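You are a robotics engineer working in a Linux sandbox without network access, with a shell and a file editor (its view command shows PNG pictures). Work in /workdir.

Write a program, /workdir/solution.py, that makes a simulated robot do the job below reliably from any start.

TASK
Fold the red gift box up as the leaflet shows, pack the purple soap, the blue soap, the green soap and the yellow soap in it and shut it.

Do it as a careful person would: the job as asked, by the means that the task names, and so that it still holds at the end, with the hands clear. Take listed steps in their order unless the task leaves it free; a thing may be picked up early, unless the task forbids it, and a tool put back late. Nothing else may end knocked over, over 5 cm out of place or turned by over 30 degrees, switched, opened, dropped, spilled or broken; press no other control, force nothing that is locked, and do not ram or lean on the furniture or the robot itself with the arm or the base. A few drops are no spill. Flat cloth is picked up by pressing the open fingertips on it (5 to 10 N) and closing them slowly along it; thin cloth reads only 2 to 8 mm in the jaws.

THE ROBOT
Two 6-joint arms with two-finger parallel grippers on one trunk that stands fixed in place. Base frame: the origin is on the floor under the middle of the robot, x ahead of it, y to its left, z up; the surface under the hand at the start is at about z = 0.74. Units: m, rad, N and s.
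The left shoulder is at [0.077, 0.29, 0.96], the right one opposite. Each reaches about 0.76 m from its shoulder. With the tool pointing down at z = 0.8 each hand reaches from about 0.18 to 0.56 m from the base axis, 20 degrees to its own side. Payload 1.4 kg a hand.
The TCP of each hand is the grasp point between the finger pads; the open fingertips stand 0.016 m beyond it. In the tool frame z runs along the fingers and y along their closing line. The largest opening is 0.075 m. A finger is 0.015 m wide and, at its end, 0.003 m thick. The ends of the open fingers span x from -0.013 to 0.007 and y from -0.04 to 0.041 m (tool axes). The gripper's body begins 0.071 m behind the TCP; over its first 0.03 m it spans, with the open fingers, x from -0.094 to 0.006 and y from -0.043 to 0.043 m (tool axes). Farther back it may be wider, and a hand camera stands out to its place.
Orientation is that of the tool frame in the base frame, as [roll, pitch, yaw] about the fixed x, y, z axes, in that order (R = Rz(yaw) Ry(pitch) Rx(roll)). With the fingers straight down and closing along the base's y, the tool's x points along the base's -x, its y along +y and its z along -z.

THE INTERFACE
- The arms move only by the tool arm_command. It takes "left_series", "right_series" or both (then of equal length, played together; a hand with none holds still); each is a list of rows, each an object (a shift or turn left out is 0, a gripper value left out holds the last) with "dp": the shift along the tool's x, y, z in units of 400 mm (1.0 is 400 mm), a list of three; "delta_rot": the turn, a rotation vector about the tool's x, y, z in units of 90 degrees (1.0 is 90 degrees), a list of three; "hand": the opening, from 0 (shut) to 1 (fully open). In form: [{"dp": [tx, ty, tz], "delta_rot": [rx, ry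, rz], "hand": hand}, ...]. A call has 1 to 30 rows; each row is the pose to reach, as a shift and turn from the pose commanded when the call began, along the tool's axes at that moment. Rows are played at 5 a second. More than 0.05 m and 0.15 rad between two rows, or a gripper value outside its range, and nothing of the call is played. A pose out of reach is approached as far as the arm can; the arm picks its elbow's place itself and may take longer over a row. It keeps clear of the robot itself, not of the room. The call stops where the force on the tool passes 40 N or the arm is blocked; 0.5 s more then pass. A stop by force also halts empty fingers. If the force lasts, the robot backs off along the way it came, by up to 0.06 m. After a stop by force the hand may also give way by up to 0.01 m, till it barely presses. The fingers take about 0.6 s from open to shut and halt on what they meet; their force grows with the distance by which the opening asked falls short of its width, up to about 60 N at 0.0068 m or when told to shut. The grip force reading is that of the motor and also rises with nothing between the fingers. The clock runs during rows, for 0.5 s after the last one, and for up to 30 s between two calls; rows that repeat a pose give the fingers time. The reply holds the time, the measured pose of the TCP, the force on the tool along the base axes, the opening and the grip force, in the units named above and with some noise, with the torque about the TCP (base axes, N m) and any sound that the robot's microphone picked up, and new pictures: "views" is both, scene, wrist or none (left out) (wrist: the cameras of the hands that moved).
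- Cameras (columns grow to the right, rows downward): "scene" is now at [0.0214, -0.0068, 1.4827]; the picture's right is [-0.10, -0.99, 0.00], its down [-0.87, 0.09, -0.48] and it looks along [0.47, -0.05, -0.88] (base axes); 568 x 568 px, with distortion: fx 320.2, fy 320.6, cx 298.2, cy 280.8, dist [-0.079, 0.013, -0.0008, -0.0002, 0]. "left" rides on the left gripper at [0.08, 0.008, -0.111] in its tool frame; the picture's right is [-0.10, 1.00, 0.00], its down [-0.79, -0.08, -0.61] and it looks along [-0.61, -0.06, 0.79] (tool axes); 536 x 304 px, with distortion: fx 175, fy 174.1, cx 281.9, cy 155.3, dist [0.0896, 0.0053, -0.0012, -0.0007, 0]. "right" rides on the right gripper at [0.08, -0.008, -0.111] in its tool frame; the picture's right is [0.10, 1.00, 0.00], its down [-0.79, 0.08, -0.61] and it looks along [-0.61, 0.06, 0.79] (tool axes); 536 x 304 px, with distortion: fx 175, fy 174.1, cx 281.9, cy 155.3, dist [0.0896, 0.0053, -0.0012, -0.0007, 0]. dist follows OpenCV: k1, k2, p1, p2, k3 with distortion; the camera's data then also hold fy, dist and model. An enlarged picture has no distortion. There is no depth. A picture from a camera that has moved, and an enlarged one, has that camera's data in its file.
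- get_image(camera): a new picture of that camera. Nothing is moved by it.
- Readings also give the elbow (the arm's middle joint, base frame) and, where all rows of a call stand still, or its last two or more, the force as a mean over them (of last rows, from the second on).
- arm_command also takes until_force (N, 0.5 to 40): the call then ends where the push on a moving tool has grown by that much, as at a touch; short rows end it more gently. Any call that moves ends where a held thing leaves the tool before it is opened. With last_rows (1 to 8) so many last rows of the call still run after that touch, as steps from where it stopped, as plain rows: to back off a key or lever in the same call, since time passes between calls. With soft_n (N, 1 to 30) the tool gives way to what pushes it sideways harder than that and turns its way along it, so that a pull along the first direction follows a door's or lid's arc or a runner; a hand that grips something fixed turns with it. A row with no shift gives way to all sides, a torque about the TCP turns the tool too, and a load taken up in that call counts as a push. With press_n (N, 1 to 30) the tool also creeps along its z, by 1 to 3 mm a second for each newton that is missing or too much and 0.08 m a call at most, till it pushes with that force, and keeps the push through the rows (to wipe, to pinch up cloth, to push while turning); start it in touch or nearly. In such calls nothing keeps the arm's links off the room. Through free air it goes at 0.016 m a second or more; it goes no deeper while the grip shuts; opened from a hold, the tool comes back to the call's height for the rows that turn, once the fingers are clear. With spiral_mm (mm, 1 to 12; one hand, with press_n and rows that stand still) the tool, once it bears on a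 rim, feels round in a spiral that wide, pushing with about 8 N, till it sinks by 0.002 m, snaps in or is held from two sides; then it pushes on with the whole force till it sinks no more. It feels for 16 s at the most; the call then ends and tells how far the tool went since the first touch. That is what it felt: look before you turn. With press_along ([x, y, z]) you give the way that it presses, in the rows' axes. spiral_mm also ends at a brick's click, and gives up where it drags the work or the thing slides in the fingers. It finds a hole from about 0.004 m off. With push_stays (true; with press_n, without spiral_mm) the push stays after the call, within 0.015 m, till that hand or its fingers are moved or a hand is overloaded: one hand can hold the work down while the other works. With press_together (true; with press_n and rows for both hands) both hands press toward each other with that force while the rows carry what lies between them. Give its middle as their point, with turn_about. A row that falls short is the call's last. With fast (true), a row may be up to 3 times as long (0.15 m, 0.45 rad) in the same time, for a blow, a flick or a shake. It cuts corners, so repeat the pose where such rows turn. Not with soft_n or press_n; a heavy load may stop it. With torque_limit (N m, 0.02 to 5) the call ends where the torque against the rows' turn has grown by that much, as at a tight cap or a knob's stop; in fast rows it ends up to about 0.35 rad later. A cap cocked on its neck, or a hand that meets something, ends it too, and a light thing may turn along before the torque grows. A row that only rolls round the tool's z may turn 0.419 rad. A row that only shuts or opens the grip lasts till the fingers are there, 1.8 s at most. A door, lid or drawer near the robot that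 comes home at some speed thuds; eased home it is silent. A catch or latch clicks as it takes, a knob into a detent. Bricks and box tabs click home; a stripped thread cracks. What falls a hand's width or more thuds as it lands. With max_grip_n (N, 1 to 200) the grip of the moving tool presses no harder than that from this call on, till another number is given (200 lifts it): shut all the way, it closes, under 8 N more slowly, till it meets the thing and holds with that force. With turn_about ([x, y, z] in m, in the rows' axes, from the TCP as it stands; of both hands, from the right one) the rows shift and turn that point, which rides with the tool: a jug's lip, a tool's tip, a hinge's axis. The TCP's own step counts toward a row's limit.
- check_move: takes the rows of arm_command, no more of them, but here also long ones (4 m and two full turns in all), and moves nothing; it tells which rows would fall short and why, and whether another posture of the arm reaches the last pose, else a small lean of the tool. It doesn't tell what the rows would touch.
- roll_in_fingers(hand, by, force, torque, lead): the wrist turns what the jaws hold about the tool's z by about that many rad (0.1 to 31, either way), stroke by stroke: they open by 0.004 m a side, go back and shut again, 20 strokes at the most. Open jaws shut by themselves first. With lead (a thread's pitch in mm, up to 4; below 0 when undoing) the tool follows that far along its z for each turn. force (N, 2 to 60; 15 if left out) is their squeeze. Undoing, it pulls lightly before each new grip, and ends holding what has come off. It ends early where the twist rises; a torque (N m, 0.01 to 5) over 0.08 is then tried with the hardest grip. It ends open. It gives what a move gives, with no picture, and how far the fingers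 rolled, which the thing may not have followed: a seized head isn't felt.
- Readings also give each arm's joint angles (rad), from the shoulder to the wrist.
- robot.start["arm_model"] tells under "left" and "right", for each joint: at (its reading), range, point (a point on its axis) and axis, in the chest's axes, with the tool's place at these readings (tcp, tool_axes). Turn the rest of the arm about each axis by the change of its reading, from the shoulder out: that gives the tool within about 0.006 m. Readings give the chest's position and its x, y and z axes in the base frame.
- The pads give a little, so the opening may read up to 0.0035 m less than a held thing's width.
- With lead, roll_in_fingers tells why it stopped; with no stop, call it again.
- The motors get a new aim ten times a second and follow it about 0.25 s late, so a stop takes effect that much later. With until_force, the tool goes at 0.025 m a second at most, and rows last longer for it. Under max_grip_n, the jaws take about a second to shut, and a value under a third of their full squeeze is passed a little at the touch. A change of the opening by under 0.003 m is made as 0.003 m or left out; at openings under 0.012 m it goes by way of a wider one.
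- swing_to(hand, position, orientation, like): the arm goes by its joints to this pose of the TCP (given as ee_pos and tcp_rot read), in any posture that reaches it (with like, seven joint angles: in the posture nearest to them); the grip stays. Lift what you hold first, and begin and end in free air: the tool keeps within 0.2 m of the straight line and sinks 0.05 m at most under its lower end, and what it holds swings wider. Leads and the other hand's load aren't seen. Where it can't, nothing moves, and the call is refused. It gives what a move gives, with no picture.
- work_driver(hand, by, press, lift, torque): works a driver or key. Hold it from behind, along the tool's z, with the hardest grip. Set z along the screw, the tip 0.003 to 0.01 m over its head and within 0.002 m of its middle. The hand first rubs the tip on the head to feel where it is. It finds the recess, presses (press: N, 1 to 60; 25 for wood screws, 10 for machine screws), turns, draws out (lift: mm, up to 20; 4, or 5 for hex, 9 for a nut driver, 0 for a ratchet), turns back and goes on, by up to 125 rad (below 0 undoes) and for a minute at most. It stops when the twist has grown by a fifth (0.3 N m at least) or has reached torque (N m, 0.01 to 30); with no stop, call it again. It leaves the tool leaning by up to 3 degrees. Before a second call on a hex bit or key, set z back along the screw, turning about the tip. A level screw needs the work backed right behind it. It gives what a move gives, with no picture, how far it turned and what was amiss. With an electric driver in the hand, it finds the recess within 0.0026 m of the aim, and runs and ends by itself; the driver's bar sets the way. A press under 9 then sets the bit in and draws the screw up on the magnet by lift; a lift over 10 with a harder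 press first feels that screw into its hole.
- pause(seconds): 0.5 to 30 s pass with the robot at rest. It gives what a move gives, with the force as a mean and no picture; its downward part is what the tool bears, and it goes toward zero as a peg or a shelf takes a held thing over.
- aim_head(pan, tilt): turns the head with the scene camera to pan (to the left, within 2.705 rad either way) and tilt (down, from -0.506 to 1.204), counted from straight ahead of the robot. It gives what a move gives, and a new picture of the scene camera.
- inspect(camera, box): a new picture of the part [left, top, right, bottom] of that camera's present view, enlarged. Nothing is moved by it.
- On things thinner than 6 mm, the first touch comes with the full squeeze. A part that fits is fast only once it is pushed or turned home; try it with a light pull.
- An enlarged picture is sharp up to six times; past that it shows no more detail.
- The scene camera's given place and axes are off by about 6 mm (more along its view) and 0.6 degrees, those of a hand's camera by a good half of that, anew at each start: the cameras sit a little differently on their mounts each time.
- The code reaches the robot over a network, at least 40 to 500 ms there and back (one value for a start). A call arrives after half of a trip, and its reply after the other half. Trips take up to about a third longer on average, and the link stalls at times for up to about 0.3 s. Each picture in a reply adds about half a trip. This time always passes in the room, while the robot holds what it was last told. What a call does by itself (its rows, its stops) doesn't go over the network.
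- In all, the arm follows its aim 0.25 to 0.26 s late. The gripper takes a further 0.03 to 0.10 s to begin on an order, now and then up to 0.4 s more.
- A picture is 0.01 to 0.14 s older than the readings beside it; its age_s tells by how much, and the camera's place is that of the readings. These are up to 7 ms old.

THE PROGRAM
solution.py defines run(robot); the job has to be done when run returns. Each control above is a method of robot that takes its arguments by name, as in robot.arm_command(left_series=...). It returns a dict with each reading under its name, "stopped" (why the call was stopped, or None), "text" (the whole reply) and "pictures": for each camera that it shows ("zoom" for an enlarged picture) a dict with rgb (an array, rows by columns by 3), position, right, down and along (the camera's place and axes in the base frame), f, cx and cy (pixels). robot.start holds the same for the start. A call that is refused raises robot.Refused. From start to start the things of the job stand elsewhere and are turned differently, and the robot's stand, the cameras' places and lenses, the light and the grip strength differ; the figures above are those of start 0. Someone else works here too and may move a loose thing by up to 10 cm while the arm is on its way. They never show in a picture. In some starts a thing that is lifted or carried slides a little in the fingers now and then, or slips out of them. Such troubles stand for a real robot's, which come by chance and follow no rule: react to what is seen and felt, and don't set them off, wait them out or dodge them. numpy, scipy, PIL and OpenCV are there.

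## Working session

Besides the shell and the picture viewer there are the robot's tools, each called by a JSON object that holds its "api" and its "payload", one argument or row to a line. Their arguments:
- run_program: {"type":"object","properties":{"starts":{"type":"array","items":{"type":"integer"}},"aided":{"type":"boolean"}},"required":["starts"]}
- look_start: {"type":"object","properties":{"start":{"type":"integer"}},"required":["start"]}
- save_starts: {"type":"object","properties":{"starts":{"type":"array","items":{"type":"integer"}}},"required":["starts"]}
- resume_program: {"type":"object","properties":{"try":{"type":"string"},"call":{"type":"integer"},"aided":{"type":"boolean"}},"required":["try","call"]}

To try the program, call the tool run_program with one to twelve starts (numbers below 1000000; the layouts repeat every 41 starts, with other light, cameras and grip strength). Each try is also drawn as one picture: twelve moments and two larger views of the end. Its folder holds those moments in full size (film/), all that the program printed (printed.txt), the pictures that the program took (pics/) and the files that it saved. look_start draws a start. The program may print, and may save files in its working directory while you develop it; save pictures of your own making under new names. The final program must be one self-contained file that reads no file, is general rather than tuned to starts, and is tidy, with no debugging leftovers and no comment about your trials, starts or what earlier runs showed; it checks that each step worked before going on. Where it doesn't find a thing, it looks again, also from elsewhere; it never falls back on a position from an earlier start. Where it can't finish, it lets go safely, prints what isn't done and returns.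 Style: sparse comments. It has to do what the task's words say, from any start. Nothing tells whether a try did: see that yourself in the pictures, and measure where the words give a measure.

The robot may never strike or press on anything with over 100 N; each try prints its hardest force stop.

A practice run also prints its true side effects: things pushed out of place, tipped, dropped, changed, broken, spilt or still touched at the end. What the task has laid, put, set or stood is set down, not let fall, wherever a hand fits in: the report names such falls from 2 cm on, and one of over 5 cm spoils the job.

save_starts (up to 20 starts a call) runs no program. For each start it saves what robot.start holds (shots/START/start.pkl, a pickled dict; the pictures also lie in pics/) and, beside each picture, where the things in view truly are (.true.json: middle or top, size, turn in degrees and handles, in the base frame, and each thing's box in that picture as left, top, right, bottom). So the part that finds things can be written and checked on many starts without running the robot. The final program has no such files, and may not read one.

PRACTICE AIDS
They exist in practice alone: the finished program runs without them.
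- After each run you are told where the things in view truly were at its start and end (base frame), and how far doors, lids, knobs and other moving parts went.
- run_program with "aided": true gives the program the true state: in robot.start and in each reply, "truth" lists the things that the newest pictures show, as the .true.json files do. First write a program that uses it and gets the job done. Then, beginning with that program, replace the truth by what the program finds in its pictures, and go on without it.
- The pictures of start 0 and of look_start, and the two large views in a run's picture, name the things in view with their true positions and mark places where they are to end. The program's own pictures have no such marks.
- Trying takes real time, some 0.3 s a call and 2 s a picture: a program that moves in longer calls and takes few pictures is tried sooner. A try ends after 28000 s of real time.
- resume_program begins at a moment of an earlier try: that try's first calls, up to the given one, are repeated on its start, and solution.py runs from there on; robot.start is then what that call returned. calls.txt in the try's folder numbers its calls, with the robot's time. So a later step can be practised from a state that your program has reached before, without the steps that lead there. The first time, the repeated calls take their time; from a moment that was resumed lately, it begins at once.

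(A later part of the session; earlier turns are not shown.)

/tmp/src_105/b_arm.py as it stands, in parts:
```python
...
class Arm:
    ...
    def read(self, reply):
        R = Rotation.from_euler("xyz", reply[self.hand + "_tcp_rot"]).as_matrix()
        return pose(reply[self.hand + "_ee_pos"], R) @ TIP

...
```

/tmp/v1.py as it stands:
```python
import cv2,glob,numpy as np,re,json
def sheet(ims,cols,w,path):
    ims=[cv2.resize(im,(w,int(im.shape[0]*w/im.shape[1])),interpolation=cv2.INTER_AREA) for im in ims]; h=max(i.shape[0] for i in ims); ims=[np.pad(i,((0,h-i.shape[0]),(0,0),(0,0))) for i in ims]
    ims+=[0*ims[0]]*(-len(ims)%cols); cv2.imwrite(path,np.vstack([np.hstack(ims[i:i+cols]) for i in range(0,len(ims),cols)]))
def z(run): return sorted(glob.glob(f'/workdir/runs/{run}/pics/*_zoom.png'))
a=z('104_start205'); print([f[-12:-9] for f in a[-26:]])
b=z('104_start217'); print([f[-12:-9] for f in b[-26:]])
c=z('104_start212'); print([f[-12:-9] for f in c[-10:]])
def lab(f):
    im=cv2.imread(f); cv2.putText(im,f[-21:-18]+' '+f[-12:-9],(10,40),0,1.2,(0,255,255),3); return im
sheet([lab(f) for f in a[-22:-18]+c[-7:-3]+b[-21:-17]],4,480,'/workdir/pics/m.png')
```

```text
truly, at the start (base frame, m): red gift box middle [0.308, -0.17, 0.741], turned 128.0 degrees; soap middle [0.523, 0.053, 0.75], turned -119.0 degrees; red gift box inside top [0.307, -0.171, 0.743], turned 128.0 degrees; soap middle [0.461, 0.119, 0.75], turned -128.0 degrees; soap middle [0.661, -0.04, 0.75], turned -164.0 degrees; soap middle [0.652, 0.118, 0.75], turned -62.0 degrees; red gift box back wall middle [0.221, -0.238, 0.741], turned to -0.0 degrees (shut 90.0, open 0.0); red gift box right side middle [0.237, -0.079, 0.741], turned to 0.0 degrees (shut 90.0, open 0.0); red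 gift box left side middle [0.379, -0.261, 0.741], turned to 0.0 degrees (shut 90.0, open 0.0); red gift box front wall middle [0.396, -0.102, 0.741], turned to -0.0 degrees (shut 90.0, open 0.0); red gift box right back ear middle [0.15, -0.147, 0.741], turned to 0.0 degrees (shut 90.0, open 0.0); red gift box left back ear middle [0.292, -0.329, 0.741], turned to 0.0 degrees (shut 90.0, open 0.0); red gift box wall top middle [0.417, -0.085, 0.741], turned to -0.0 degrees (shut 90.0, open 0.0); red gift box right front ear middle [0.326, -0.01, 0.741], turned to -0.0 degrees (shut 90.0, open 0.0); red gift box left front ear middle [0.468, -0.192, 0.741], turned to -0.0 degrees (shut 90.0, open 0.0); red gift box inner wall middle [0.439, -0.069, 0.741], turned to 0.0 degrees (shut 90.0, open 0.0)
truly, at the end (base frame, m): red gift box middle [0.518, 0.025, 0.741], turned 148.0 degrees; soap middle [0.531, -0.029, 0.753], turned 148.0 degrees; soap middle [0.458, 0.016, 0.753], turned -35.0 degrees; gift box leaflet middle [0.479, -0.423, 0.875], turned -135.0 degrees; red gift box right side middle [0.44, 0.074, 0.766], turned to 89.6 degrees (shut 90.0, open 0.0); red gift box right lid wing middle [0.441, 0.068, 0.768], turned to 87.8 degrees (shut 90.0, open 0.0); red gift box left back ear middle [0.527, -0.08, 0.766], turned to 89.6 degrees (shut 90.0, open 0.0); red gift box back wall middle [0.471, -0.049, 0.766], turned to 87.5 degrees (shut 90.0, open 0.0); red gift box right back ear middle [0.418, -0.011, 0.766], turned to 89.6 degrees (shut 90.0, open 0.0)
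truly, parts that move: red gift box back wall turns from 90 (shut) to 0 (open) degrees: -0 at the start, -0.3 to 87.5 on the way, 87.5 at the end; red gift box right side turns from 90 (shut) to 0 (open) degrees: 0 at the start, 0 to 155 on the way, 89.6 at the end; red gift box left side turns from 90 (shut) to 0 (open) degrees: 0 at the start, 0 to 159.6 on the way, 89.6 at the end; red gift box front wall turns from 90 (shut) to 0 (open) degrees: -0 at the start, -0.2 to 92.1 on the way, 89.4 at the end; red gift box right back ear turns from 90 (shut) to 0 (open) degrees: 0 at the start, -54.4 to 172 on the way, 89.6 at the end; red gift box left back ear turns from 90 (shut) to 0 (open) degrees: 0 at the start, -72.3 to 172 on the way, 89.6 at the end; red gift box wall top turns from 90 (shut) to 0 (open) degrees: -0 at the start, -0 to 87.1 on the way, 86.1 at the end; red gift box right front ear turns from 90 (shut) to 0 (open) degrees: -0 at the start, -54.4 to 161.1 on the way, 89.6 at the end
The box is folded, packed and shut.

start 259: the program ran to its end; ended at 1756 s after 768 calls; force stops 1, the hardest at 40 N; side effects: none; picture: runs/105_start259/film.png
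truly, at the start (base frame, m): red gift box middle [0.254, -0.158, 0.741], turned 147.0 degrees; soap middle [0.393, 0.11, 0.75], turned 104.0 degrees; red gift box inside top [0.254, -0.16, 0.743], turned 147.0 degrees; soap middle [0.568, 0.241, 0.75], turned -75.0 degrees; soap middle [0.481, 0.049, 0.75], turned 152.0 degrees; soap middle [0.542, 0.114, 0.75], turned -45.0 degrees; red gift box front wall middle [0.315, -0.066, 0.741], turned to -0.0 degrees (shut 90.0, open 0.0); red gift box wall top middle [0.33, -0.043, 0.741], turned to -0.0 degrees (shut 90.0, open 0.0); red gift box left side middle [0.351, -0.222, 0.741], turned to 0.0 degrees (shut 90.0, open 0.0); red gift box left front ear middle [0.413, -0.128, 0.741], turned to -0.0 degrees (shut 90.0, open 0.0); red gift box inner wall middle [0.345, -0.02, 0.741], turned to 0.0 degrees (shut 90.0, open 0.0); red gift box right side middle [0.158, -0.095, 0.741], turned to 0.0 degrees (shut 90.0, open 0.0); red gift box right front ear middle [0.22, -0.001, 0.741], turned to -0.0 degrees (shut 90.0, open 0.0); red gift box back wall middle [0.194, -0.251, 0.741], turned to -0.0 degrees (shut 90.0, open 0.0); red gift box left back ear middle [0.29, -0.314, 0.741], turned to 0.0 degrees (shut 90.0, open 0.0); gift box leaflet middle [0.434, -0.402, 0.875], turned -135.0 degrees
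truly, at the end (base frame, m): red gift box middle [0.593, 0.127, 0.741], turned 157.0 degrees; soap middle [0.188, -0.093, 0.75], turned -82.0 degrees; red gift box inside top [0.592, 0.125, 0.743], turned 157.0 degrees; soap middle [0.575, 0.165, 0.753], turned 158.0 degrees; soap middle [0.616, 0.076, 0.753], turned 156.0 degrees; soap middle [0.541, 0.104, 0.753], turned -25.0 degrees; gift box leaflet middle [0.434, -0.402, 0.875], turned -136.0 degrees
truly, parts that move: red gift box front wall turns from 90 (shut) to 0 (open) degrees: -0 at the start, -0.2 to 90.7 on the way, 89.4 at the end; red gift box wall top turns from 90 (shut) to 0 (open) degrees: -0 at the start, -0 to 86.5 on the way, 85.4 at the end; red gift box left side turns from 90 (shut) to 0 (open) degrees: 0 at the start, 0 to 148.3 on the way, 89 at the end; red gift box left front ear turns from 90 (shut) to 0 (open) degrees: -0 at the start, -30.7 to 152.9 on the way, 89.6 at the end; red gift box inner wall turns from 90 (shut) to 0 (open) degrees: 0 at the start, -0.1 to 121.5 on the way, 93.7 at the end; red gift box right side turns from 90 (shut) to 0 (open) degrees: 0 at the start, 0 to 160.8 on the way, 89 at the end; red gift box right front ear turns from 90 (shut) to 0 (open) degrees: -0 at the start, -77.2 to 151.9 on the way, 89.6 at the end; red gift box back wall turns from 90 (shut) to 0 (open) degrees: -0 at the start, -0.4 to 65.5 on the way, 24.6 at the end
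Not done: packing the soaps, shutting the box (the soaps are not all in the box).

start 260: the program ran to its end; ended at 1082 s after 468 calls; force stops 0; side effects: none; picture: runs/105_start260/film.png
truly, at the start (base frame, m): red gift box middle [0.258, -0.208, 0.741], turned 143.0 degrees; soap middle [0.39, -0.023, 0.75], turned 125.0 degrees; red gift box inside top [0.257, -0.209, 0.743], turned 143.0 degrees; soap middle [0.588, 0.048, 0.75], turned -138.0 degrees; soap middle [0.584, -0.189, 0.75], turned -143.0 degrees; soap middle [0.483, -0.049, 0.75], turned -140.0 degrees; red gift box left side middle [0.351, -0.277, 0.741], turned to 0.0 degrees (shut 90.0, open 0.0); red gift box left back ear middle [0.284, -0.365, 0.741], turned to 0.0 degrees (shut 90.0, open 0.0); gift box leaflet middle [0.432, -0.467, 0.875], turned -135.0 degrees; red gift box back wall middle [0.192, -0.296, 0.741], turned to -0.0 degrees (shut 90.0, open 0.0); red gift box left front ear middle [0.418, -0.188, 0.741], turned to -0.0 degrees (shut 90.0, open 0.0); red gift box front wall middle [0.325, -0.119, 0.741], turned to -0.0 degrees (shut 90.0, open 0.0); red gift box left lid wing middle [0.21, -0.446, 0.741], turned to 0.0 degrees (shut 90.0, open 0.0); red gift box wall top middle [0.342, -0.097, 0.741], turned to -0.0 degrees (shut 90.0, open 0.0); red gift box lid middle [0.128, -0.38, 0.741], turned to 0.0 degrees (shut 90.0, open 0.0); red gift box inner wall middle [0.358, -0.076, 0.741], turned to 0.0 degrees (shut 90.0, open 0.0)
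truly, at the end (base frame, m): red gift box middle [0.413, -0.015, 0.741], turned 157.0 degrees; soap middle [0.564, 0.211, 0.75], turned 170.0 degrees; red gift box inside top [0.412, -0.017, 0.743], turned 157.0 degrees; soap middle [0.505, 0.127, 0.75], turned -178.0 degrees; soap middle [0.509, -0.177, 0.75], turned -43.0 degrees; soap middle [0.67, 0.046, 0.75], turned 154.0 degrees; gift box leaflet middle [0.439, -0.471, 0.875], turned -137.0 degrees; red gift box lid flap middle [0.288, -0.307, 0.741], turned to 0.0 degrees (shut 90.0, open 0.0); red gift box lid middle [0.328, -0.214, 0.742], turned to -0.0 degrees (shut 90.0, open 0.0); red gift box right lid wing middle [0.23, -0.175, 0.742], turned to 0.1 degrees (shut 90.0, open 0.0); red gift box left lid wing middle [0.424, -0.258, 0.742], turned to 0.5 degrees (shut 90.0, open 0.0)
truly, parts that move: red gift box left side turns from 90 (shut) to 0 (open) degrees: 0 at the start, 0 to 159.3 on the way, 89.1 at the end; red gift box left back ear turns from 90 (shut) to 0 (open) degrees: 0 at the start, -72.3 to 172 on the way, 89.1 at the end; red gift box back wall turns from 90 (shut) to 0 (open) degrees: -0 at the start, -0.5 to 0.7 on the way, 0 at the end; red gift box left front ear turns from 90 (shut) to 0 (open) degrees: -0 at the start, -72.4 to 157.4 on the way, 89.6 at the end; red gift box front wall turns from 90 (shut) to 0 (open) degrees: -0 at the start, -0.2 to 91.1 on the way, 89.4 at the end; red gift box left lid wing turns from 90 (shut) to 0 (open) degrees: 0 at the start, 0 to 0.5 on the way, 0.5 at the end; red gift box wall top turns from 90 (shut) to 0 (open) degrees: -0 at the start, -0.2 to 89.5 on the way, 87.9 at the end; red gift box lid turns from 90 (shut) to 0 (open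) degrees: 0 at the start, -0.3 to 0.2 on the way, -0 at the end
Not done: folding the box, packing the soaps, shutting the box (there is no way to fold the wing+).

start 261: the program ran to its end; ended at 1456 s after 664 calls; force stops 1, the hardest at 42 N; side effects: none; picture: runs/105_start261/film.png
truly, at the start (base frame, m): red gift box middle [0.401, -0.138, 0.741], turned 131.0 degrees; soap middle [0.474, 0.114, 0.75], turned -138.0 degrees; red gift box inside top [0.4, -0.139, 0.743], turned 131.0 degrees; soap middle [0.633, 0.147, 0.75], turned 42.0 degrees; soap middle [0.719, 0.036, 0.75], turned 157.0 degrees; soap middle [0.753, 0.229, 0.75], turned 5.0 degrees; red gift box right back ear middle [0.242, -0.123, 0.741], turned to 0.0 degrees (shut 90.0, open 0.0); red gift box right side middle [0.326, -0.051, 0.741], turned to 0.0 degrees (shut 90.0, open 0.0); red gift box back wall middle [0.317, -0.211, 0.741], turned to -0.0 degrees (shut 90.0, open 0.0); red gift box right lid wing middle [0.166, -0.201, 0.741], turned to 0.0 degrees (shut 90.0, open 0.0); red gift box right front ear middle [0.411, 0.023, 0.741], turned to -0.0 degrees (shut 90.0, open 0.0); red gift box lid middle [0.237, -0.279, 0.741], turned to 0.0 degrees (shut 90.0, open 0.0); red gift box front wall middle [0.485, -0.066, 0.741], turned to -0.0 degrees (shut 90.0, open 0.0); red gift box wall top middle [0.506, -0.048, 0.741], turned to -0.0 degrees (shut 90.0, open 0.0); red gift box left back ear middle [0.393, -0.298, 0.741], turned to 0.0 degrees (shut 90.0, open 0.0); red gift box left side middle [0.476, -0.226, 0.741], turned to 0.0 degrees (shut 90.0, open 0.0)
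truly, at the end (base frame, m): red gift box middle [0.503, 0.098, 0.741], turned 144.0 degrees; soap middle [0.444, 0.088, 0.753], turned -39.0 degrees; soap middle [0.554, 0.094, 0.753], turned 143.0 degrees; red gift box right side middle [0.429, 0.152, 0.766], turned to 89.6 degrees (shut 90.0, open 0.0); red gift box right lid wing middle [0.431, 0.146, 0.769], turned to 92.3 degrees (shut 90.0, open 0.0); red gift box wall top middle [0.553, 0.166, 0.79], turned to 82.7 degrees (shut 90.0, open 0.0); red gift box front wall middle [0.555, 0.168, 0.766], turned to 89.4 degrees (shut 90.0, open 0.0); red gift box inner wall middle [0.55, 0.163, 0.767], turned to 96.3 degrees (shut 90.0, open 0.0); red gift box lid flap middle [0.548, 0.159, 0.766], turned to 86.2 degrees (shut 90.0, open 0.0); red gift box right back ear middle [0.402, 0.069, 0.766], turned to 89.4 degrees (shut 90.0, open 0.0); red gift box lid middle [0.499, 0.093, 0.788], turned to 93.6 degrees (shut 90.0, open 0.0); red gift box back wall middle [0.452, 0.028, 0.766], turned to 87.7 degrees (shut 90.0, open 0.0); gift box leaflet middle [0.573, -0.326, 0.875], turned -135.0 degrees
truly, parts that move: red gift box right back ear turns from 90 (shut) to 0 (open) degrees: 0 at the start, -57.6 to 172 on the way, 89.4 at the end; red gift box right side turns from 90 (shut) to 0 (open) degrees: 0 at the start, 0 to 154.6 on the way, 89.6 at the end; red gift box back wall turns from 90 (shut) to 0 (open) degrees: -0 at the start, -0.7 to 91.3 on the way, 87.7 at the end; red gift box right lid wing turns from 90 (shut) to 0 (open) degrees: 0 at the start, 0 to 172 on the way, 92.3 at the end; red gift box right front ear turns from 90 (shut) to 0 (open) degrees: -0 at the start, -50.8 to 148.7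 on the way, 89.6 at the end; red gift box lid turns from 90 (shut) to 0 (open) degrees: 0 at the start, -0.2 to 93.6 on the way, 93.6 at the end; red gift box front wall turns from 90 (shut) to 0 (open) degrees: -0 at the start, -0.2 to 90.9 on the way, 89.4 at the end; red gift box wall top turns from 90 (shut) to 0 (open) degrees: -0 at the start, -0 to 86.4 on the way, 82.7 at the end
The box is folded, packed and shut.

start 263: the program ran to its end; ended at 1393 s after 663 calls; force stops 0; side effects: none; picture: runs/105_start263/film.png
truly, at the start (base frame, m): red gift box middle [0.505, -0.21, 0.741], turned 157.0 degrees; soap middle [0.492, 0.088, 0.75], turned 29.0 degrees; red gift box inside top [0.505, -0.211, 0.743], turned 157.0 degrees; soap middle [0.452, 0.198, 0.75], turned 108.0 degrees; soap middle [0.632, 0.14, 0.75], turned 13.0 degrees; soap middle [0.556, 0.223, 0.75], turned -88.0 degrees; red gift box right side middle [0.399, -0.164, 0.741], turned to 0.0 degrees (shut 90.0, open 0.0); red gift box right front ear middle [0.443, -0.061, 0.741], turned to -0.0 degrees (shut 90.0, open 0.0); red gift box right back ear middle [0.356, -0.266, 0.741], turned to 0.0 degrees (shut 90.0, open 0.0); red gift box front wall middle [0.549, -0.108, 0.741], turned to -0.0 degrees (shut 90.0, open 0.0); red gift box wall top middle [0.559, -0.082, 0.741], turned to -0.0 degrees (shut 90.0, open 0.0); red gift box inner wall middle [0.57, -0.058, 0.741], turned to -0.0 degrees (shut 90.0, open 0.0); red gift box back wall middle [0.462, -0.312, 0.741], turned to -0.0 degrees (shut 90.0, open 0.0); red gift box right lid wing middle [0.322, -0.37, 0.741], turned to 0.0 degrees (shut 90.0, open 0.0); red gift box left side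 middle [0.612, -0.255, 0.741], turned to 0.0 degrees (shut 90.0, open 0.0); red gift box left front ear middle [0.655, -0.151, 0.741], turned to -0.0 degrees (shut 90.0, open 0.0)
truly, at the end (base frame, m): red gift box middle [0.598, 0.105, 0.741], turned 158.0 degrees; soap middle [0.57, 0.144, 0.753], turned -21.0 degrees; red gift box inside top [0.597, 0.103, 0.743], turned 158.0 degrees; soap middle [0.624, 0.052, 0.753], turned 158.0 degrees; soap middle [0.547, 0.08, 0.753], turned -22.0 degrees; soap middle [0.648, 0.112, 0.753], turned -23.0 degrees
truly, parts that move: red gift box right side turns from 90 (shut) to 0 (open) degrees: 0 at the start, 0 to 161 on the way, 89.6 at the end; red gift box right front ear turns from 90 (shut) to 0 (open) degrees: -0 at the start, -77.9 to 144.9 on the way, 89.6 at the end; red gift box right back ear turns from 90 (shut) to 0 (open) degrees: 0 at the start, -77.9 to 172 on the way, 93.2 at the end; red gift box front wall turns from 90 (shut) to 0 (open) degrees: -0 at the start, -0.2 to 90.9 on the way, 89.4 at the end; red gift box wall top turns from 90 (shut) to 0 (open) degrees: -0 at the start, -0 to 94.2 on the way, 87.1 at the end; red gift box inner wall turns from 90 (shut) to 0 (open) degrees: -0 at the start, -0 to 121.7 on the way, 92 at the end; red gift box back wall turns from 90 (shut) to 0 (open) degrees: -0 at the start, -1.5 to 91.3 on the way, 87.8 at the end; red gift box right lid wing turns from 90 (shut) to 0 (open) degrees: 0 at the start, -0.1 to 172 on the way, 90.3 at the end
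The box is folded, packed and shut.

start 264: the program ran to its end; ended at 1213 s after 602 calls; force stops 4, the hardest at 41 N; side effects: none; picture: runs/105_start264/film.png
truly, at the start (base frame, m): red gift box middle [0.299, -0.158, 0.741], turned 132.0 degrees; soap middle [0.477, 0.043, 0.75], turned -37.0 degrees; red gift box inside top [0.298, -0.159, 0.743], turned 132.0 degrees; soap middle [0.573, 0.177, 0.75], turned -51.0 degrees; soap middle [0.574, -0.136, 0.75], turned -141.0 degrees; soap middle [0.661, -0.03, 0.75], turned -102.0 degrees; red gift box left side middle [0.377, -0.244, 0.741], turned to 0.0 degrees (shut 90.0, open 0.0); red gift box left back ear middle [0.295, -0.318, 0.741], turned to 0.0 degrees (shut 90.0, open 0.0); red gift box back wall middle [0.217, -0.232, 0.741], turned to -0.0 degrees (shut 90.0, open 0.0); red gift box left front ear middle [0.46, -0.168, 0.741], turned to -0.0 degrees (shut 90.0, open 0.0); gift box leaflet middle [0.521, -0.386, 0.875], turned -134.0 degrees; red gift box front wall middle [0.382, -0.084, 0.741], turned to -0.0 degrees (shut 90.0, open 0.0); red gift box wall top middle [0.402, -0.066, 0.741], turned to -0.0 degrees (shut 90.0, open 0.0); red gift box left lid wing middle [0.207, -0.384, 0.741], turned to 0.0 degrees (shut 90.0, open 0.0); red gift box right side middle [0.222, -0.072, 0.741], turned to 0.0 degrees (shut 90.0, open 0.0); red gift box lid middle [0.139, -0.303, 0.741], turned to 0.0 degrees (shut 90.0, open 0.0)
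truly, at the end (base frame, m): red gift box middle [0.517, 0.11, 0.741], turned 144.0 degrees; soap middle [0.463, 0.099, 0.753], turned -39.0 degrees; red gift box right side middle [0.443, 0.164, 0.766], turned to 89.6 degrees (shut 90.0, open 0.0); red gift box right lid wing middle [0.444, 0.158, 0.768], turned to 89.1 degrees (shut 90.0, open 0.0); gift box leaflet middle [0.521, -0.386, 0.875], turned -134.0 degrees; red gift box wall top middle [0.566, 0.177, 0.79], turned to 85.3 degrees (shut 90.0, open 0.0); red gift box right back ear middle [0.415, 0.08, 0.766], turned to 89.5 degrees (shut 90.0, open 0.0); red gift box inner wall middle [0.564, 0.174, 0.766], turned to 93.9 degrees (shut 90.0, open 0.0); red gift box front wall middle [0.568, 0.18, 0.766], turned to 89.4 degrees (shut 90.0, open 0.0); red gift box lid flap middle [0.561, 0.171, 0.763], turned to 85.7 degrees (shut 90.0, open 0.0); red gift box lid middle [0.513, 0.104, 0.786], turned to 94.1 degrees (shut 90.0, open 0.0); red gift box back wall middle [0.465, 0.039, 0.766], turned to 88.1 degrees (shut 90.0, open 0.0)
truly, parts that move: red gift box left side turns from 90 (shut) to 0 (open) degrees: 0 at the start, 0 to 159.5 on the way, 89.6 at the end; red gift box left back ear turns from 90 (shut) to 0 (open) degrees: 0 at the start, -71.1 to 172 on the way, 90.7 at the end; red gift box back wall turns from 90 (shut) to 0 (open) degrees: -0 at the start, -0.2 to 91.3 on the way, 88.1 at the end; red gift box left front ear turns from 90 (shut) to 0 (open) degrees: -0 at the start, -71.2 to 166.7 on the way, 89.6 at the end; red gift box front wall turns from 90 (shut) to 0 (open) degrees: -0 at the start, -0.2 to 91.1 on the way, 89.4 at the end; red gift box wall top turns from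 90 (shut) to 0 (open) degrees: -0 at the start, -0 to 86.6 on the way, 85.3 at the end; red gift box left lid wing turns from 90 (shut) to 0 (open) degrees: 0 at the start, 0 to 172 on the way, 88.7 at the end; red gift box right side turns from 90 (shut) to 0 (open) degrees: 0 at the start, 0 to 157.2 on the way, 89.6 at the end
The box is folded, packed and shut.

start 265: the program ran to its end; ended at 1166 s after 524 calls; force stops 2, the hardest at 42 N; side effects: none; picture: runs/105_start265/film.png
truly, at the start (base frame, m): red gift box middle [0.381, -0.195, 0.741], turned 174.0 degrees; soap middle [0.319, 0.068, 0.75], turned 77.0 degrees; red gift box inside top [0.381, -0.197, 0.743], turned 174.0 degrees; soap middle [0.372, 0.214, 0.75], turned 25.0 degrees; soap middle [0.427, 0.116, 0.75], turned -137.0 degrees; soap middle [0.588, 0.078, 0.75], turned -52.0 degrees; red gift box right side middle [0.266, -0.182, 0.741], turned to 0.0 degrees (shut 90.0, open 0.0); red gift box right front ear middle [0.278, -0.071, 0.741], turned to -0.0 degrees (shut 90.0, open 0.0); red gift box front wall middle [0.393, -0.085, 0.741], turned to -0.0 degrees (shut 90.0, open 0.0); red gift box wall top middle [0.396, -0.058, 0.741], turned to -0.0 degrees (shut 90.0, open 0.0); red gift box inner wall middle [0.399, -0.031, 0.741], turned to 0.0 degrees (shut 90.0, open 0.0); red gift box right back ear middle [0.254, -0.292, 0.741], turned to 0.0 degrees (shut 90.0, open 0.0); red gift box back wall middle [0.369, -0.305, 0.741], turned to -0.0 degrees (shut 90.0, open 0.0); red gift box left side middle [0.496, -0.208, 0.741], turned to 0.0 degrees (shut 90.0, open 0.0); red gift box left front ear middle [0.508, -0.096, 0.741], turned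 to -0.0 degrees (shut 90.0, open 0.0); red gift box left back ear middle [0.484, -0.317, 0.741], turned to 0.0 degrees (shut 90.0, open 0.0)
truly, at the end (base frame, m): red gift box middle [0.512, 0.112, 0.741], turned 149.0 degrees; soap middle [0.53, 0.056, 0.753], turned -32.0 degrees; red gift box right side middle [0.433, 0.159, 0.766], turned to 89.6 degrees (shut 90.0, open 0.0); red gift box right lid wing middle [0.435, 0.153, 0.769], turned to 90.2 degrees (shut 90.0, open 0.0)
truly, parts that move: red gift box right side turns from 90 (shut) to 0 (open) degrees: 0 at the start, 0 to 151.9 on the way, 89.6 at the end; red gift box right front ear turns from 90 (shut) to 0 (open) degrees: -0 at the start, -43 to 147.6 on the way, 89.6 at the end; red gift box front wall turns from 90 (shut) to 0 (open) degrees: -0 at the start, -1 to 92.3 on the way, 89.4 at the end; red gift box wall top turns from 90 (shut) to 0 (open) degrees: -0 at the start, -1 to 87.8 on the way, 85.4 at the end; red gift box inner wall turns from 90 (shut) to 0 (open) degrees: 0 at the start, 0 to 121.7 on the way, 93.7 at the end; red gift box right back ear turns from 90 (shut) to 0 (open) degrees: 0 at the start, -49 to 172 on the way, 89.7 at the end; red gift box back wall turns from 90 (shut) to 0 (open) degrees: -0 at the start, -1.7 to 91.4 on the way, 88 at the end; red gift box left side turns from 90 (shut) to 0 (open) degrees: 0 at the start, 0 to 149.9 on the way, 89.6 at the end
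The box is folded, packed and shut.

start 268: the program ran to its end; ended at 1105 s after 511 calls; force stops 1, the hardest at 40 N; side effects: none; picture: runs/105_start268/film.png
truly, at the start (base frame, m): red gift box middle [0.313, -0.155, 0.741], turned 135.0 degrees; soap middle [0.393, 0.083, 0.75], turned -65.0 degrees; red gift box inside top [0.312, -0.156, 0.743], turned 135.0 degrees; soap middle [0.556, 0.129, 0.75], turned 148.0 degrees; soap middle [0.469, 0.031, 0.75], turned -151.0 degrees; soap middle [0.59, -0.062, 0.75], turned -151.0 degrees; red gift box back wall middle [0.234, -0.233, 0.741], turned to -0.0 degrees (shut 90.0, open 0.0); red gift box right side middle [0.232, -0.073, 0.741], turned to 0.0 degrees (shut 90.0, open 0.0); red gift box left side middle [0.394, -0.237, 0.741], turned to 0.0 degrees (shut 90.0, open 0.0); red gift box front wall middle [0.392, -0.077, 0.741], turned to -0.0 degrees (shut 90.0, open 0.0); red gift box left back ear middle [0.316, -0.315, 0.741], turned to 0.0 degrees (shut 90.0, open 0.0); red gift box wall top middle [0.411, -0.058, 0.741], turned to -0.0 degrees (shut 90.0, open 0.0); gift box leaflet middle [0.432, -0.396, 0.875], turned -135.0 degrees; red gift box right front ear middle [0.312, 0.006, 0.741], turned to -0.0 degrees (shut 90.0, open 0.0); red gift box lid middle [0.159, -0.307, 0.741], turned to 0.0 degrees (shut 90.0, open 0.0); red gift box left front ear middle [0.474, -0.158, 0.741], turned to -0.0 degrees (shut 90.0, open 0.0)
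truly, at the end (base frame, m): red gift box middle [0.497, 0.072, 0.741], turned 147.0 degrees; soap middle [0.512, 0.016, 0.753], turned -31.0 degrees; red gift box inside top [0.496, 0.07, 0.743], turned 147.0 degrees; soap middle [0.543, 0.072, 0.753], turned 145.0 degrees; soap middle [0.443, 0.059, 0.753], turned 148.0 degrees; soap middle [0.476, 0.115, 0.753], turned 147.0 degrees; gift box leaflet middle [0.437, -0.399, 0.875], turned -135.0 degrees
truly, parts that move: red gift box back wall turns from 90 (shut) to 0 (open) degrees: -0 at the start, -0.3 to 89.5 on the way, 87.4 at the end; red gift box right side turns from 90 (shut) to 0 (open) degrees: 0 at the start, 0 to 154.9 on the way, 89.6 at the end; red gift box left side turns from 90 (shut) to 0 (open) degrees: 0 at the start, 0 to 160.8 on the way, 89.6 at the end; red gift box front wall turns from 90 (shut) to 0 (open) degrees: -0 at the start, -0.2 to 91.1 on the way, 89.4 at the end; red gift box left back ear turns from 90 (shut) to 0 (open) degrees: 0 at the start, -76.5 to 172 on the way, 89.5 at the end; red gift box wall top turns from 90 (shut) to 0 (open) degrees: -0 at the start, -0 to 89.8 on the way, 87.5 at the end; red gift box right front ear turns from 90 (shut) to 0 (open) degrees: -0 at the start, -51.3 to 141.9 on the way, 89.6 at the end; red gift box lid turns from 90 (shut) to 0 (open) degrees: 0 at the start, -0.2 to 93.7 on the way, 93.7 at the end
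The box is folded, packed and shut.

start 280: the program ran to its end; ended at 1093 s after 575 calls; force stops 0; side effects: none; picture: runs/105_start280/film.png
truly, at the start (base frame, m): red gift box middle [0.42, -0.153, 0.741], turned 137.0 degrees; soap middle [0.598, 0.009, 0.75], turned 35.0 degrees; red gift box inside top [0.419, -0.155, 0.743], turned 137.0 degrees; soap middle [0.588, 0.118, 0.75], turned 23.0 degrees; soap middle [0.694, -0.038, 0.75], turned -5.0 degrees; soap middle [0.75, 0.084, 0.75], turned -105.0 degrees; red gift box right back ear middle [0.26, -0.155, 0.741], turned to 0.0 degrees (shut 90.0, open 0.0); red gift box right side middle [0.335, -0.074, 0.741], turned to 0.0 degrees (shut 90.0, open 0.0); red gift box back wall middle [0.344, -0.234, 0.741], turned to -0.0 degrees (shut 90.0, open 0.0); red gift box right lid wing middle [0.193, -0.242, 0.741], turned to 0.0 degrees (shut 90.0, open 0.0); red gift box lid middle [0.272, -0.311, 0.741], turned to 0.0 degrees (shut 90.0, open 0.0); red gift box right front ear middle [0.412, 0.008, 0.741], turned to -0.0 degrees (shut 90.0, open 0.0); red gift box front wall middle [0.495, -0.072, 0.741], turned to -0.0 degrees (shut 90.0, open 0.0); red gift box left back ear middle [0.429, -0.313, 0.741], turned to 0.0 degrees (shut 90.0, open 0.0); red gift box left side middle [0.504, -0.232, 0.741], turned to 0.0 degrees (shut 90.0, open 0.0); red gift box wall top middle [0.514, -0.052, 0.741], turned to -0.0 degrees (shut 90.0, open 0.0)
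truly, at the end (base frame, m): red gift box middle [0.571, 0.043, 0.741], turned 167.0 degrees; soap middle [0.62, 0.062, 0.753], turned -12.0 degrees; soap middle [0.538, 0.079, 0.753], turned -14.0 degrees; soap middle [0.532, 0.013, 0.753], turned 167.0 degrees; gift box leaflet middle [0.53, -0.441, 0.875], turned -136.0 degrees
truly, parts that move: red gift box right back ear turns from 90 (shut) to 0 (open) degrees: 0 at the start, -28.8 to 172 on the way, 89.5 at the end; red gift box right side turns from 90 (shut) to 0 (open) degrees: 0 at the start, 0 to 147.2 on the way, 89.6 at the end; red gift box back wall turns from 90 (shut) to 0 (open) degrees: -0 at the start, -0.2 to 89.1 on the way, 87.5 at the end; red gift box right lid wing turns from 90 (shut) to 0 (open) degrees: 0 at the start, 0 to 172 on the way, 97.5 at the end; red gift box lid turns from 90 (shut) to 0 (open) degrees: 0 at the start, -0.1 to 94.4 on the way, 94.4 at the end; red gift box right front ear turns from 90 (shut) to 0 (open) degrees: -0 at the start, -28.8 to 163.9 on the way, 89.6 at the end; red gift box front wall turns from 90 (shut) to 0 (open) degrees: -0 at the start, -0.2 to 91.1 on the way, 89.4 at the end; red gift box left back ear turns from 90 (shut) to 0 (open) degrees: 0 at the start, -65 to 172 on the way, 89.5 at the end
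The box is folded, packed and shut.
```

```bash
cd /workdir; for r in 250 256 259 260; do ls runs/105_start$r | tr '\n' ' '; echo; ls runs/105_start$r/pics | grep png | tail -24 | tr '\n' ' '; echo; done
```

```text
calls.txt film film.png pics printed.txt solution.py 
708_zoom.png 709_zoom.png 712_zoom.png 715_zoom.png 718_zoom.png 725_zoom.png 729_zoom.png 736_zoom.png 739_zoom.png 746_zoom.png 749_zoom.png 758_zoom.png 761_zoom.png 769_zoom.png 771_zoom.png 774_zoom.png 777_zoom.png 785_zoom.png 788_zoom.png 795_zoom.png 798_zoom.png 810_zoom.png 814_zoom.png 821_zoom.png 
calls.txt film film.png pics printed.txt solution.py 
594_left.png 596_left.png 598_left.png 600_zoom.png 601_zoom.png 602_scene.png 603_left.png 605_left.png 607_left.png 615_zoom.png 616_zoom.png 617_scene.png 618_left.png 620_left.png 622_scene.png 623_right.png 625_right.png 627_scene.png 628_left.png 630_left.png 632_scene.png 633_right.png 635_right.png 637_scene.png 
calls.txt film film.png pics printed.txt solution.py 
783_zoom.png 784_zoom.png 785_scene.png 786_zoom.png 788_zoom.png 791_zoom.png 792_zoom.png 793_scene.png 794_zoom.png 796_zoom.png 799_zoom.png 800_zoom.png 801_scene.png 802_zoom.png 804_zoom.png 807_zoom.png 808_zoom.png 809_scene.png 810_zoom.png 812_zoom.png 815_zoom.png 816_zoom.png 817_scene.png 818_zoom.png 
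calls.txt film film.png pics printed.txt solution.py 
331_zoom.png 334_zoom.png 358_zoom.png 359_zoom.png 361_zoom.png 366_zoom.png 369_zoom.png 394_zoom.png 395_zoom.png 398_zoom.png 459_zoom.png 460_zoom.png 464_zoom.png 474_zoom.png 475_zoom.png 477_zoom.png 481_zoom.png 484_zoom.png 494_zoom.png 495_zoom.png 506_zoom.png 507_zoom.png 515_zoom.png 516_zoom.png 
```

```bash
cd /workdir; export OMP_NUM_THREADS=1; cat > /tmp/v3.py <<'E'
exec(open('/tmp/v1.py').read().split("a=z(")[0])
def lab(run,n):
    f=glob.glob(f'/workdir/runs/105_start{run}/pics/{n}_*.png')[0]
    im=cv2.imread(f); cv2.putText(im,f'{run} {n}',(10,30),0,0.9,(0,255,255),2); return im
sheet([lab(256,n) for n in (600,601,602,617)]+[lab(259,n) for n in (785,786,817,818)]+[lab(260,n) for n in (495,507,515,516)]+[lab(250,n) for n in (708,718,736,821)],4,490,'/workdir/pics/m.png')
E
python /tmp/v3.py; cat src/l_soap.py
```

```text
SPOTS = [(x, y) for y in (39, -26) for x in (-40, 40)]
OPEN_FOR_SOAP, SHUT_ON_SOAP, OFF_SOAP = 0.07, 0.03, 0.053


def soap_grips(alongs=(-0.032, -0.026, -0.02, -0.011, 0, 0.011, 0.02, 0.026, 0.032)):
    """Poses of a hand in a soap's axes; the jaws close across its width."""
    flip, tilt, along = every((0, 180), range(-56, 57, 7), alongs)
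    R = turn(flip[:, None] * DEG * UP) @ turn(tilt[:, None] * DEG * EY) @ np.diag([-1.0, 1, -1])
    height = -0.005 + 0.007 * np.abs(np.sin(tilt * DEG))
    return pose(np.c_[along, 0 * along, height], R), -np.abs(tilt) / 14 - np.interp(np.abs(along), [0, 0.026, 0.032], [0, 2.6, 11])


def stances(T, rolls, pitches=(0,)):
    """A soap at T, also tipped a little with one edge still down."""
    roll, pitch = every(rolls, pitches) * DEG
    R = turn(roll[:, None] * EX) @ turn(pitch[:, None] * EY)
    return T @ pose(UP * (np.abs(R[:, 2]) @ SOAP / 2 - SOAP[2] / 2)[:, None], R), -(np.abs(roll) + np.abs(pitch)) * 12


def opening_for(rig, name):
    return OFF_SOAP + 0.005 if name in rig.inside() else OPEN_FOR_SOAP


def soap_points(T):
    return apply(T, every((-0.5, -0.17, 0.17, 0.5), (-0.5, 0, 0.5), (-0.5,)).T * SOAP)


def lowest_way(rig, name, hand, postures, grip):
    """The hand's poses by way of these postures, each as low as is clear; or None."""
    arm = rig.arm[hand]
    counts = np.abs(np.diff(postures, axis=0)).max(1) / 0.1 + np.linalg.norm(np.diff(arm.at(postures)[:, :3, 3], axis=0), axis=1) / 0.025
    poses = arm.at(np.concatenate([np.linspace(a, b, int(n) + 3) for a, b, n in zip(postures, postures[1:], counts)]))
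    under = np.array([soap_points(T) for T in poses @ inv(grip)])
    drop = UP * (TABLE - under[..., 2].min(1))[:, None]
    poses, under = shifted(poses, drop), under + drop[:, None]
    if rig.room.depth(under.mean(1)).min() < 0.03:
        return None
    blocks = rig.box.blocks() + rig.room.soap_blocks([name]) + rig.room.fixtures
    heights = np.full(len(poses), np.inf)
    for height in (0.015, 0.036, 0.066, 0.085):
        todo = np.flatnonzero(np.isinf(heights))
        todo = todo[distances(under[todo] + height * UP, blocks).min(1) > 0.012 + 0.013 * (height < 0.03)] if len(todo) else todo
        if len(todo):
            heights[todo[rig.merit(hand, shifted(poses[todo], height * UP), SOAP[1], without=[name]) > 1]] = height
    if np.isinf(heights).any():
        return None
    heights = np.max([np.pad(heights, 2, "edge")[i:i + len(heights)] for i in range(5)], 0)
    return shifted(poses, heights[:, None] * UP)


def low_way(rig, name, hand, first, last, grip):
    """The lowest way from above the soap to above its goal: straight, or round what stands between."""
    a, b = rig.arm[hand].solve(np.array([first, last]))
    middle, aside = rig.arm[hand].at((a + b) / 2), np.cross(UP, unit(gap(first, last)[:3] + 1e-6))
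    vias = [[]] + [[rig.arm[hand].solve(shifted(middle, d * aside))] for d in (0.06, -0.06, 0.12, -0.12, 0.19, -0.19)]
    ways = [lowest_way(rig, name, hand, np.array([a, *via, b]), grip) for via in vias]
    return min((way for way in ways if way is not None), key=lambda way: (way[:, 2, 3] - first[2, 3]).sum(), default=None)


def any_way(rig, name, hand, first, last, grip):
    """A way over the table that may rise higher."""
    arm, room, other = rig.arm[hand], rig.room, rig.body(OTHER[hand])
    blocks = [TOP] + rig.box.blocks() + room.soap_blocks([name]) + room.fixtures

    def spare(q):
        P = np.array([soap_points(T) for T in arm.at(q) @ inv(grip)])
        return np.minimum.reduce([room.clearance(spheres(hand, q, SOAP[1]), rig.box, [other], [name]),
                                  distances(P, blocks).min(1) - 0.012, room.depth(P.mean(1)) - 0.02])

    ends = arm.solve(shifted(np.array([first, last]), 0.04 * UP))
    way = spare(ends).min() > 0 and leeway(arm.asked(ends)).min() > 0 and find_way(*ends, spare, 0.005, rig.rng)
    return np.array([arm.at(ends[0])] + poses_along(arm, way, 0.03)) if way else None


def plan_carry(rig, name, start, goals, likings):
    """The best way to take a soap to one of these poses: the hand, its poses on the way and the goal."""
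    grips, liking = soap_grips()
    starts, start_liking = stances(start, (0, -11, 11))
    options = []
    for hand in SIDE:
        merit = rig.merit(hand, starts[:, None] @ grips, opening_for(rig, name), without=[name], touching=True)
        value = np.where(merit > 0, np.minimum(merit, 8) + start_liking[:, None] + liking, -99)
        mine = []
        for g in np.argsort(-value.max(0))[:max(24, 6000 // len(goals))]:
            s = np.argmax(value[:, g])
            if value[s, g] < -90:
                break
            merit = rig.merit(hand, goals @ grips[g], OFF_SOAP, without=[name], touching=True)
            total = np.where(merit > 0, np.minimum(merit, 8) + likings + value[s, g], -99)
            mine += [(total[k], hand, g, s, k) for k in np.argsort(-total)[:2] if total[k] > -90]
        options += sorted(mine, reverse=True)[:14]
    options.sort(reverse=True)
    for find, (_, hand, g, s, k) in [(low_way, option) for option in options] + [(any_way, option) for option in options[:4]]:
        first, last = starts[s] @ grips[g], goals[k] @ grips[g]
        way = find(rig, name, hand, first, last, grips[g])
        if way is not None:
            return hand, first, way, last, goals[k]
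    return None


def take(rig, hand, first):
    """Feels with open fingers what the soap lies on, and grips it. Gives the hand's pose."""
    floor = shifted(first, -0.005 * UP)
    if not rig.play({hand: between(rig.aim(hand), floor, 0.013) + [rig.loaded(hand, floor, -2 * UP)] * 2}):
        return None
    first = shifted(first, np.clip((rig.where(hand) - floor)[2, 3], -0.008, 0.025) * UP)
    return first if rig.play({hand: [first] + [(first, SHUT_ON_SOAP)] * 4}) else None


def carry(rig, name, offset, hand, first, way, last, goal):
    def holding():
        return SOAP[1] - 0.007 < rig.width(hand) < SOAP[1] + 0.008

    taken = take(rig, hand, offset @ first)
    done = taken is not None and holding()
    if done:
        across = between(taken, shifted(way[0], max(0, (taken - first)[2, 3]) * UP), 0.015) + list(way[1:])
        done = rig.play({hand: across}) and holding()
    if done and in_tray(rig.box, goal) and not box_still_there(rig):
        rig.play({hand: across[::-1]})
        done = False
    if done and rig.play({hand: between(way[-1], shifted(last, 0.001 * UP), 0.012) + [last]}) and holding():
        rig.play({hand: [(last, OFF_SOAP)] * 4 + between(last, shifted(last, 0.07 * UP), 0.02)})
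        rig.room.soaps[name] = level(goal, TABLE + 2 * HALF_CARD * in_tray(rig.box, goal))
    else:
        if holding():
            rig.move(hand, shifted(rig.where(hand), -0.08 * UP), step=0.008, until_force=12)
        rig.back_off(hand)


def bring(rig, name, goals, likings):
    """Takes a soap to one of these poses, after a look at it from close by. Tells whether there was a way to try."""
    for again in (False, True):
        T = rig.room.soaps[name]
        plan = len(goals) and plan_carry(rig, name, T, goals, likings)
        if not plan:
            if again:
                rig.stand_aside()
            return False
        hand, first = plan[:2]
        rig.travel(hand, shifted(first, 0.05 * UP), opening_for(rig, name))
        offset = soap_offset(rig, name, hand)
        if offset is None:
            break
        if again or np.abs(gap(T, offset @ T) * [1, 1, 0, 0, 0, 0.045]).max() < 0.007:
            carry(rig, name, offset, *plan)
            break
        rig.room.soaps[name] = level(offset @ T, T[2, 3] - SOAP[2] / 2)
    look(rig)
    return True


def packed(box, T, slack=0):
    """Whether a soap lies in the tray and leaves room for the wings and the flap, give or take so many millimetres."""
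    x, y, _ = apply(inv(box.T), soap_points(T)).T / MM
    return max(np.abs(x).max() - 82, -64 - y.min(), y.max() - 83) < slack


def packing_hand(box):
    """The hand on the side away from the lid."""
    return min(SIDE, key=lambda hand: SIDE[hand] * box.T[1, 1])


def table_spots(rig, name, passed, hand):
    """Poses on the table near a hand that are clear of the other soaps and of these points."""
    room, shoulder = rig.room, np.array([0.06, 0.3 * SIDE[hand], TABLE])
    middle = apply(inv(room.edge), shoulder)[1]
    depth, along, yaw = every(np.arange(0.042, 0.42, 0.02), middle + np.arange(-0.6, 0.6, 0.02), (0, 25, -25, 90))
    P = apply(room.edge, np.c_[depth, along, 0 * depth + SOAP[2] / 2])
    x, y, _ = (P - shoulder).T
    near = (np.hypot(x, y) < np.where(yaw < 90, 0.675, 0.5)) & (P[:, 0] > 0.26) & (distances(P, room.fixtures) > 0.08)
    spots = pose(P, turn((np.arctan2(y, x) + yaw * DEG)[:, None] * UP))[near & (room.depth(P) > 0.04)]
    P = np.array([soap_points(T) for T in spots])
    clear = cKDTree(passed[:, :2]).query(P[..., :2], distance_upper_bound=0.1)[0].min(1) > 0.02
    return spots[clear & (distances(P, room.soap_blocks([name])).min(1) > 0.027)]


def ease(rig, hand, spots, box, grips=None):
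    """How well a hand could take a soap from each of these poses, were the other soaps gone."""
    grips, liking = grips or soap_grips((-0.011, 0.011))
    merit = rig.merit(hand, spots[:, None] @ grips, OPEN_FOR_SOAP, box, True, HUES, True)
    return np.where(merit > 0, np.minimum(merit, 8) + liking + 5, 0).max(1)


def set_down_at(rig, name, spots, liking):
    order = np.argsort(-liking - rig.rng.uniform(0, 1, len(liking)))
    for some in (order[:100], rig.rng.permutation(order[100:])[:150]):
        goals = np.concatenate([spots[some], spots[some] @ pose(R=turn(np.pi * UP))])
        if bring(rig, name, goals, np.tile(liking[some], 2)):
            return True
    return False


def hooks(T, way, rng):
    """Poses in which the shut fingers lie over the soap's edge, so that they can draw it this way."""
    back = -way @ T[:3, :3]
    axis = np.argmax(np.abs(back[:2]) / SOAP[:2] ** 0.5)
    edge = np.clip(back * SOAP[axis] / 2 / abs(back[axis]), 0.009 - SOAP / 2, SOAP / 2 - 0.009)
    edge[axis] = np.sign(back[axis]) * SOAP[axis] / 2
    out = np.sign(back[axis]) * np.eye(3)[axis]
    R = leaning(rng, 6000, 68)
    R = R[(lean_of(R) > 40) & (R[:, :, 2] @ out > 0.4)]
    P = SHUT_FINGERS @ np.swapaxes(R, 1, 2)
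    rows = np.arange(len(R))
    lowest = P[rows, np.argmin(P[..., 2], 1)]
    behind = (lowest @ out)[:, None] - P @ out - 0.009
    k = np.argmin(np.where(behind > 0, P[..., 2], 1), 1)
    good = (behind[rows, k] < 0.004) & (P[rows, k, 2] - lowest[:, 2] > 0.0028)
    return T @ pose(edge + UP * SOAP[2] / 2 - P[rows, k], R)[good]


def draw_nearer(rig, name):
    """Draws a soap that no hand can take hold of toward one of them."""
    T, room = rig.room.soaps[name], rig.room
    blocks = rig.box.blocks() + room.soap_blocks([name]) + room.fixtures
    options = []
    for hand, angle in itertools.product(SIDE, range(-45, 46, 15)):
        shoulder = unit([0.06 - T[0, 3], 0.3 * SIDE[hand] - T[1, 3], 0])
        way = turn(angle * DEG * UP) @ shoulder
        lengths = np.arange(0.01, 0.085, 0.01)
        P = soap_points(T) + UP * 0.003 + lengths[:, None, None] * way
        free = (distances(P, blocks).min(1) > np.minimum(lengths / 2, 0.012)) & (room.depth(P).min(1) > 0.015)
        shift = 0.01 * np.cumprod(free).sum() * way
        if shift @ shoulder > 0.018:
            poses = hooks(T, way, rig.rng)
            merit = np.minimum(*(rig.merit(hand, shifted(poses, d), 0, without=[name]) for d in (0 * shift, shift)))
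            value = np.where(merit > 0, np.minimum(merit, 6) - lean_of(poses) / 5, -99)
            gain = shift @ shoulder * 100 + 3 * (hand == packing_hand(rig.box))
            options += [(value[k] + gain, hand, poses[k], shift) for k in np.argsort(-value)[:1] if value[k] > -90]
    if not options:
        return False
    _, hand, start, shift = max(options, key=lambda option: option[0])
    press(rig, hand, start, 3, shift, 1.1)
    room.soaps[name] = shifted(T, shift)
    look(rig)
    return True


def park(rig, name, passed, box):
    """Takes a soap to a spot clear of these points, from which it can be fetched when the box stands so."""
    spots = table_spots(rig, name, passed, packing_hand(box))
    value = ease(rig, packing_hand(box), spots, box)
    spots, value = spots[value > 4], value[value > 4]
    blocked = (np.linalg.norm(spots[:, None, :2, 3] - spots[:, :2, 3], axis=-1) < 0.08).sum(1)
    return set_down_at(rig, name, spots, value - 7 * blocked / max(len(spots), 1))


def fetch(rig, name, passed):
    """Brings a soap that is hard to reach better within reach of the packing hand."""
    hand = packing_hand(rig.box)
    now = ease(rig, hand, rig.room.soaps[name][None], rig.box)[0]
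    if now > 9.5:
        return False
    spots = table_spots(rig, name, passed, hand)
    value = ease(rig, hand, spots, rig.box)
    return set_down_at(rig, name, spots[value > now + 2], value[value > now + 2]) or (now < 7 and draw_nearer(rig, name))


def loose_soaps(rig):
    names = [name for name, T in rig.room.soaps.items() if not (folded(rig.box, "back") and in_tray(rig.box, T))]
    return sorted(names, key=lambda name: rig.room.soaps[name][0, 3])


def in_the_way(rig, points, margin):
    tree = cKDTree(points[:, :2])
    return [name for name in loose_soaps(rig)
            if tree.query(soap_points(rig.room.soaps[name])[:, :2])[0].min() < margin]


def clear_the_table(rig, now, later, box):
    """Moves the soaps out of the way of what comes now, and if it can be, of all that comes later too."""
    for _ in range(14):
        far = [name for name in loose_soaps(rig) if ease(rig, packing_hand(box), rig.room.soaps[name][None], box)[0] < 3]
        if not (any(any(park(rig, name, later, box) for name in group) or any(fetch(rig, name, now) for name in group)
                    for group in (far, in_the_way(rig, later, 0.011)))
                or any(park(rig, name, now, rig.box) for name in in_the_way(rig, now, 0.011))):
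            return


def free_spots(rig, name):
    """Poses in the tray that are clear of the other soaps, with how much they are liked."""
    box, goals, likings = rig.box, [np.zeros((0, 4, 4))], [[]]
    for (x, y), flip in itertools.product(SPOTS, (0, np.pi)):
        T = pose(box.point(x, y, 3) + UP * SOAP[2] / 2, box.T[:3, :3] @ turn(flip * UP))
        if distances(soap_points(T) + 0.005 * UP, rig.room.soap_blocks([name])).min() > 0.002:
            poses, liking = stances(T, (0, -12, 12), (0, -9, 9, -18, 18))
            goals.append(poses)
            likings.append(liking)
    return np.concatenate(goals), np.concatenate(likings)


def pack_one(rig, name):
    return bring(rig, name, *free_spots(rig, name))


def hand_on(rig, name):
    """Takes a soap to a spot from which fewer moves bring it into the tray."""
    grips, liking = soap_grips((-0.011, 0.011))
    spots = np.concatenate([rig.rng.permutation(table_spots(rig, name, rig.box.footprint(), hand))[:400] for hand in SIDE])
    spots = spots[np.linalg.norm(spots[:, :2, 3] - rig.room.soaps[name][:2, 3], axis=1) > 0.03]
    starts, ends = (np.array([rig.merit(hand, poses[:, None] @ grips, opening, None, True, [name], True) for hand in SIDE])
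                    for poses, opening in ((spots, OPEN_FOR_SOAP), (free_spots(rig, name)[0], OFF_SOAP)))
    for _ in range(2):
        ends = ends.max(1, keepdims=True, initial=0)
        value = np.where((starts > 3) & (ends > 0.5), np.minimum(starts, 8) + np.minimum(ends, 5) + liking, 0).max((0, 2))
        if set_down_at(rig, name, spots[value > 2], value[value > 2]):
            return True
        ends = starts[:, value > 2]
    return False


def make_room(rig, names):
    """Moves the box to where one of these soaps can be put in, or else anywhere away from them."""
    room, (grips, _) = rig.room, soap_grips()
    places, cost = places_around(room, rig.box, True)
    inside, corners = inv(rig.box.place) @ free_spots(rig, names[0])[0][::4], rim_of(rig.box.but(T=HOME))
    options = []
    for k in np.argsort(cost + rig.rng.uniform(0, 1.5, len(cost))):
        box = rig.box.but(T=places[k] @ HOME)
        if (cost[k] > 0.7 and box_fits(room, corners, places[k]) > 10
                and way_for_box(room, rig.box, places[k], room.soap_blocks(rig.inside()))[1] > 0.003):
            merit = [np.minimum(*(rig.merit(hand, poses[:, None] @ grips, OPEN_FOR_SOAP, box, True, HUES, True).max(0, initial=0)
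                                  for poses in (np.array([room.soaps[name] for name in names]), places[k] @ inside)))
                     for hand in SIDE]
            options.append((min(np.max(merit), 5) - cost[k] / 2, k))
        if len(options) > 60:
            break
    if options:
        move_box(rig, places[max(options)[1]])
    see_soaps(rig)


def pack(rig):
    """Puts the soaps in one by one. Those out of reach are brought nearer; if that doesn't help, the box is moved."""
    for to_go in range(len(HUES), 0, -1):
        for attempt in range(14):
            names = [name for name in HUES if not packed(rig.box, rig.room.soaps[name], attempt)]
            if len(names) < to_go:
                break
            names = list(np.roll(names, -(attempt // 2)))
            ways = (pack_one,) if attempt % 5 == 4 else (pack_one, hand_on, draw_nearer)
            if not any(way(rig, name) for way in ways for name in names):
                make_room(rig, names)
        else:
            raise Failed("the soaps are not all in the box")
```

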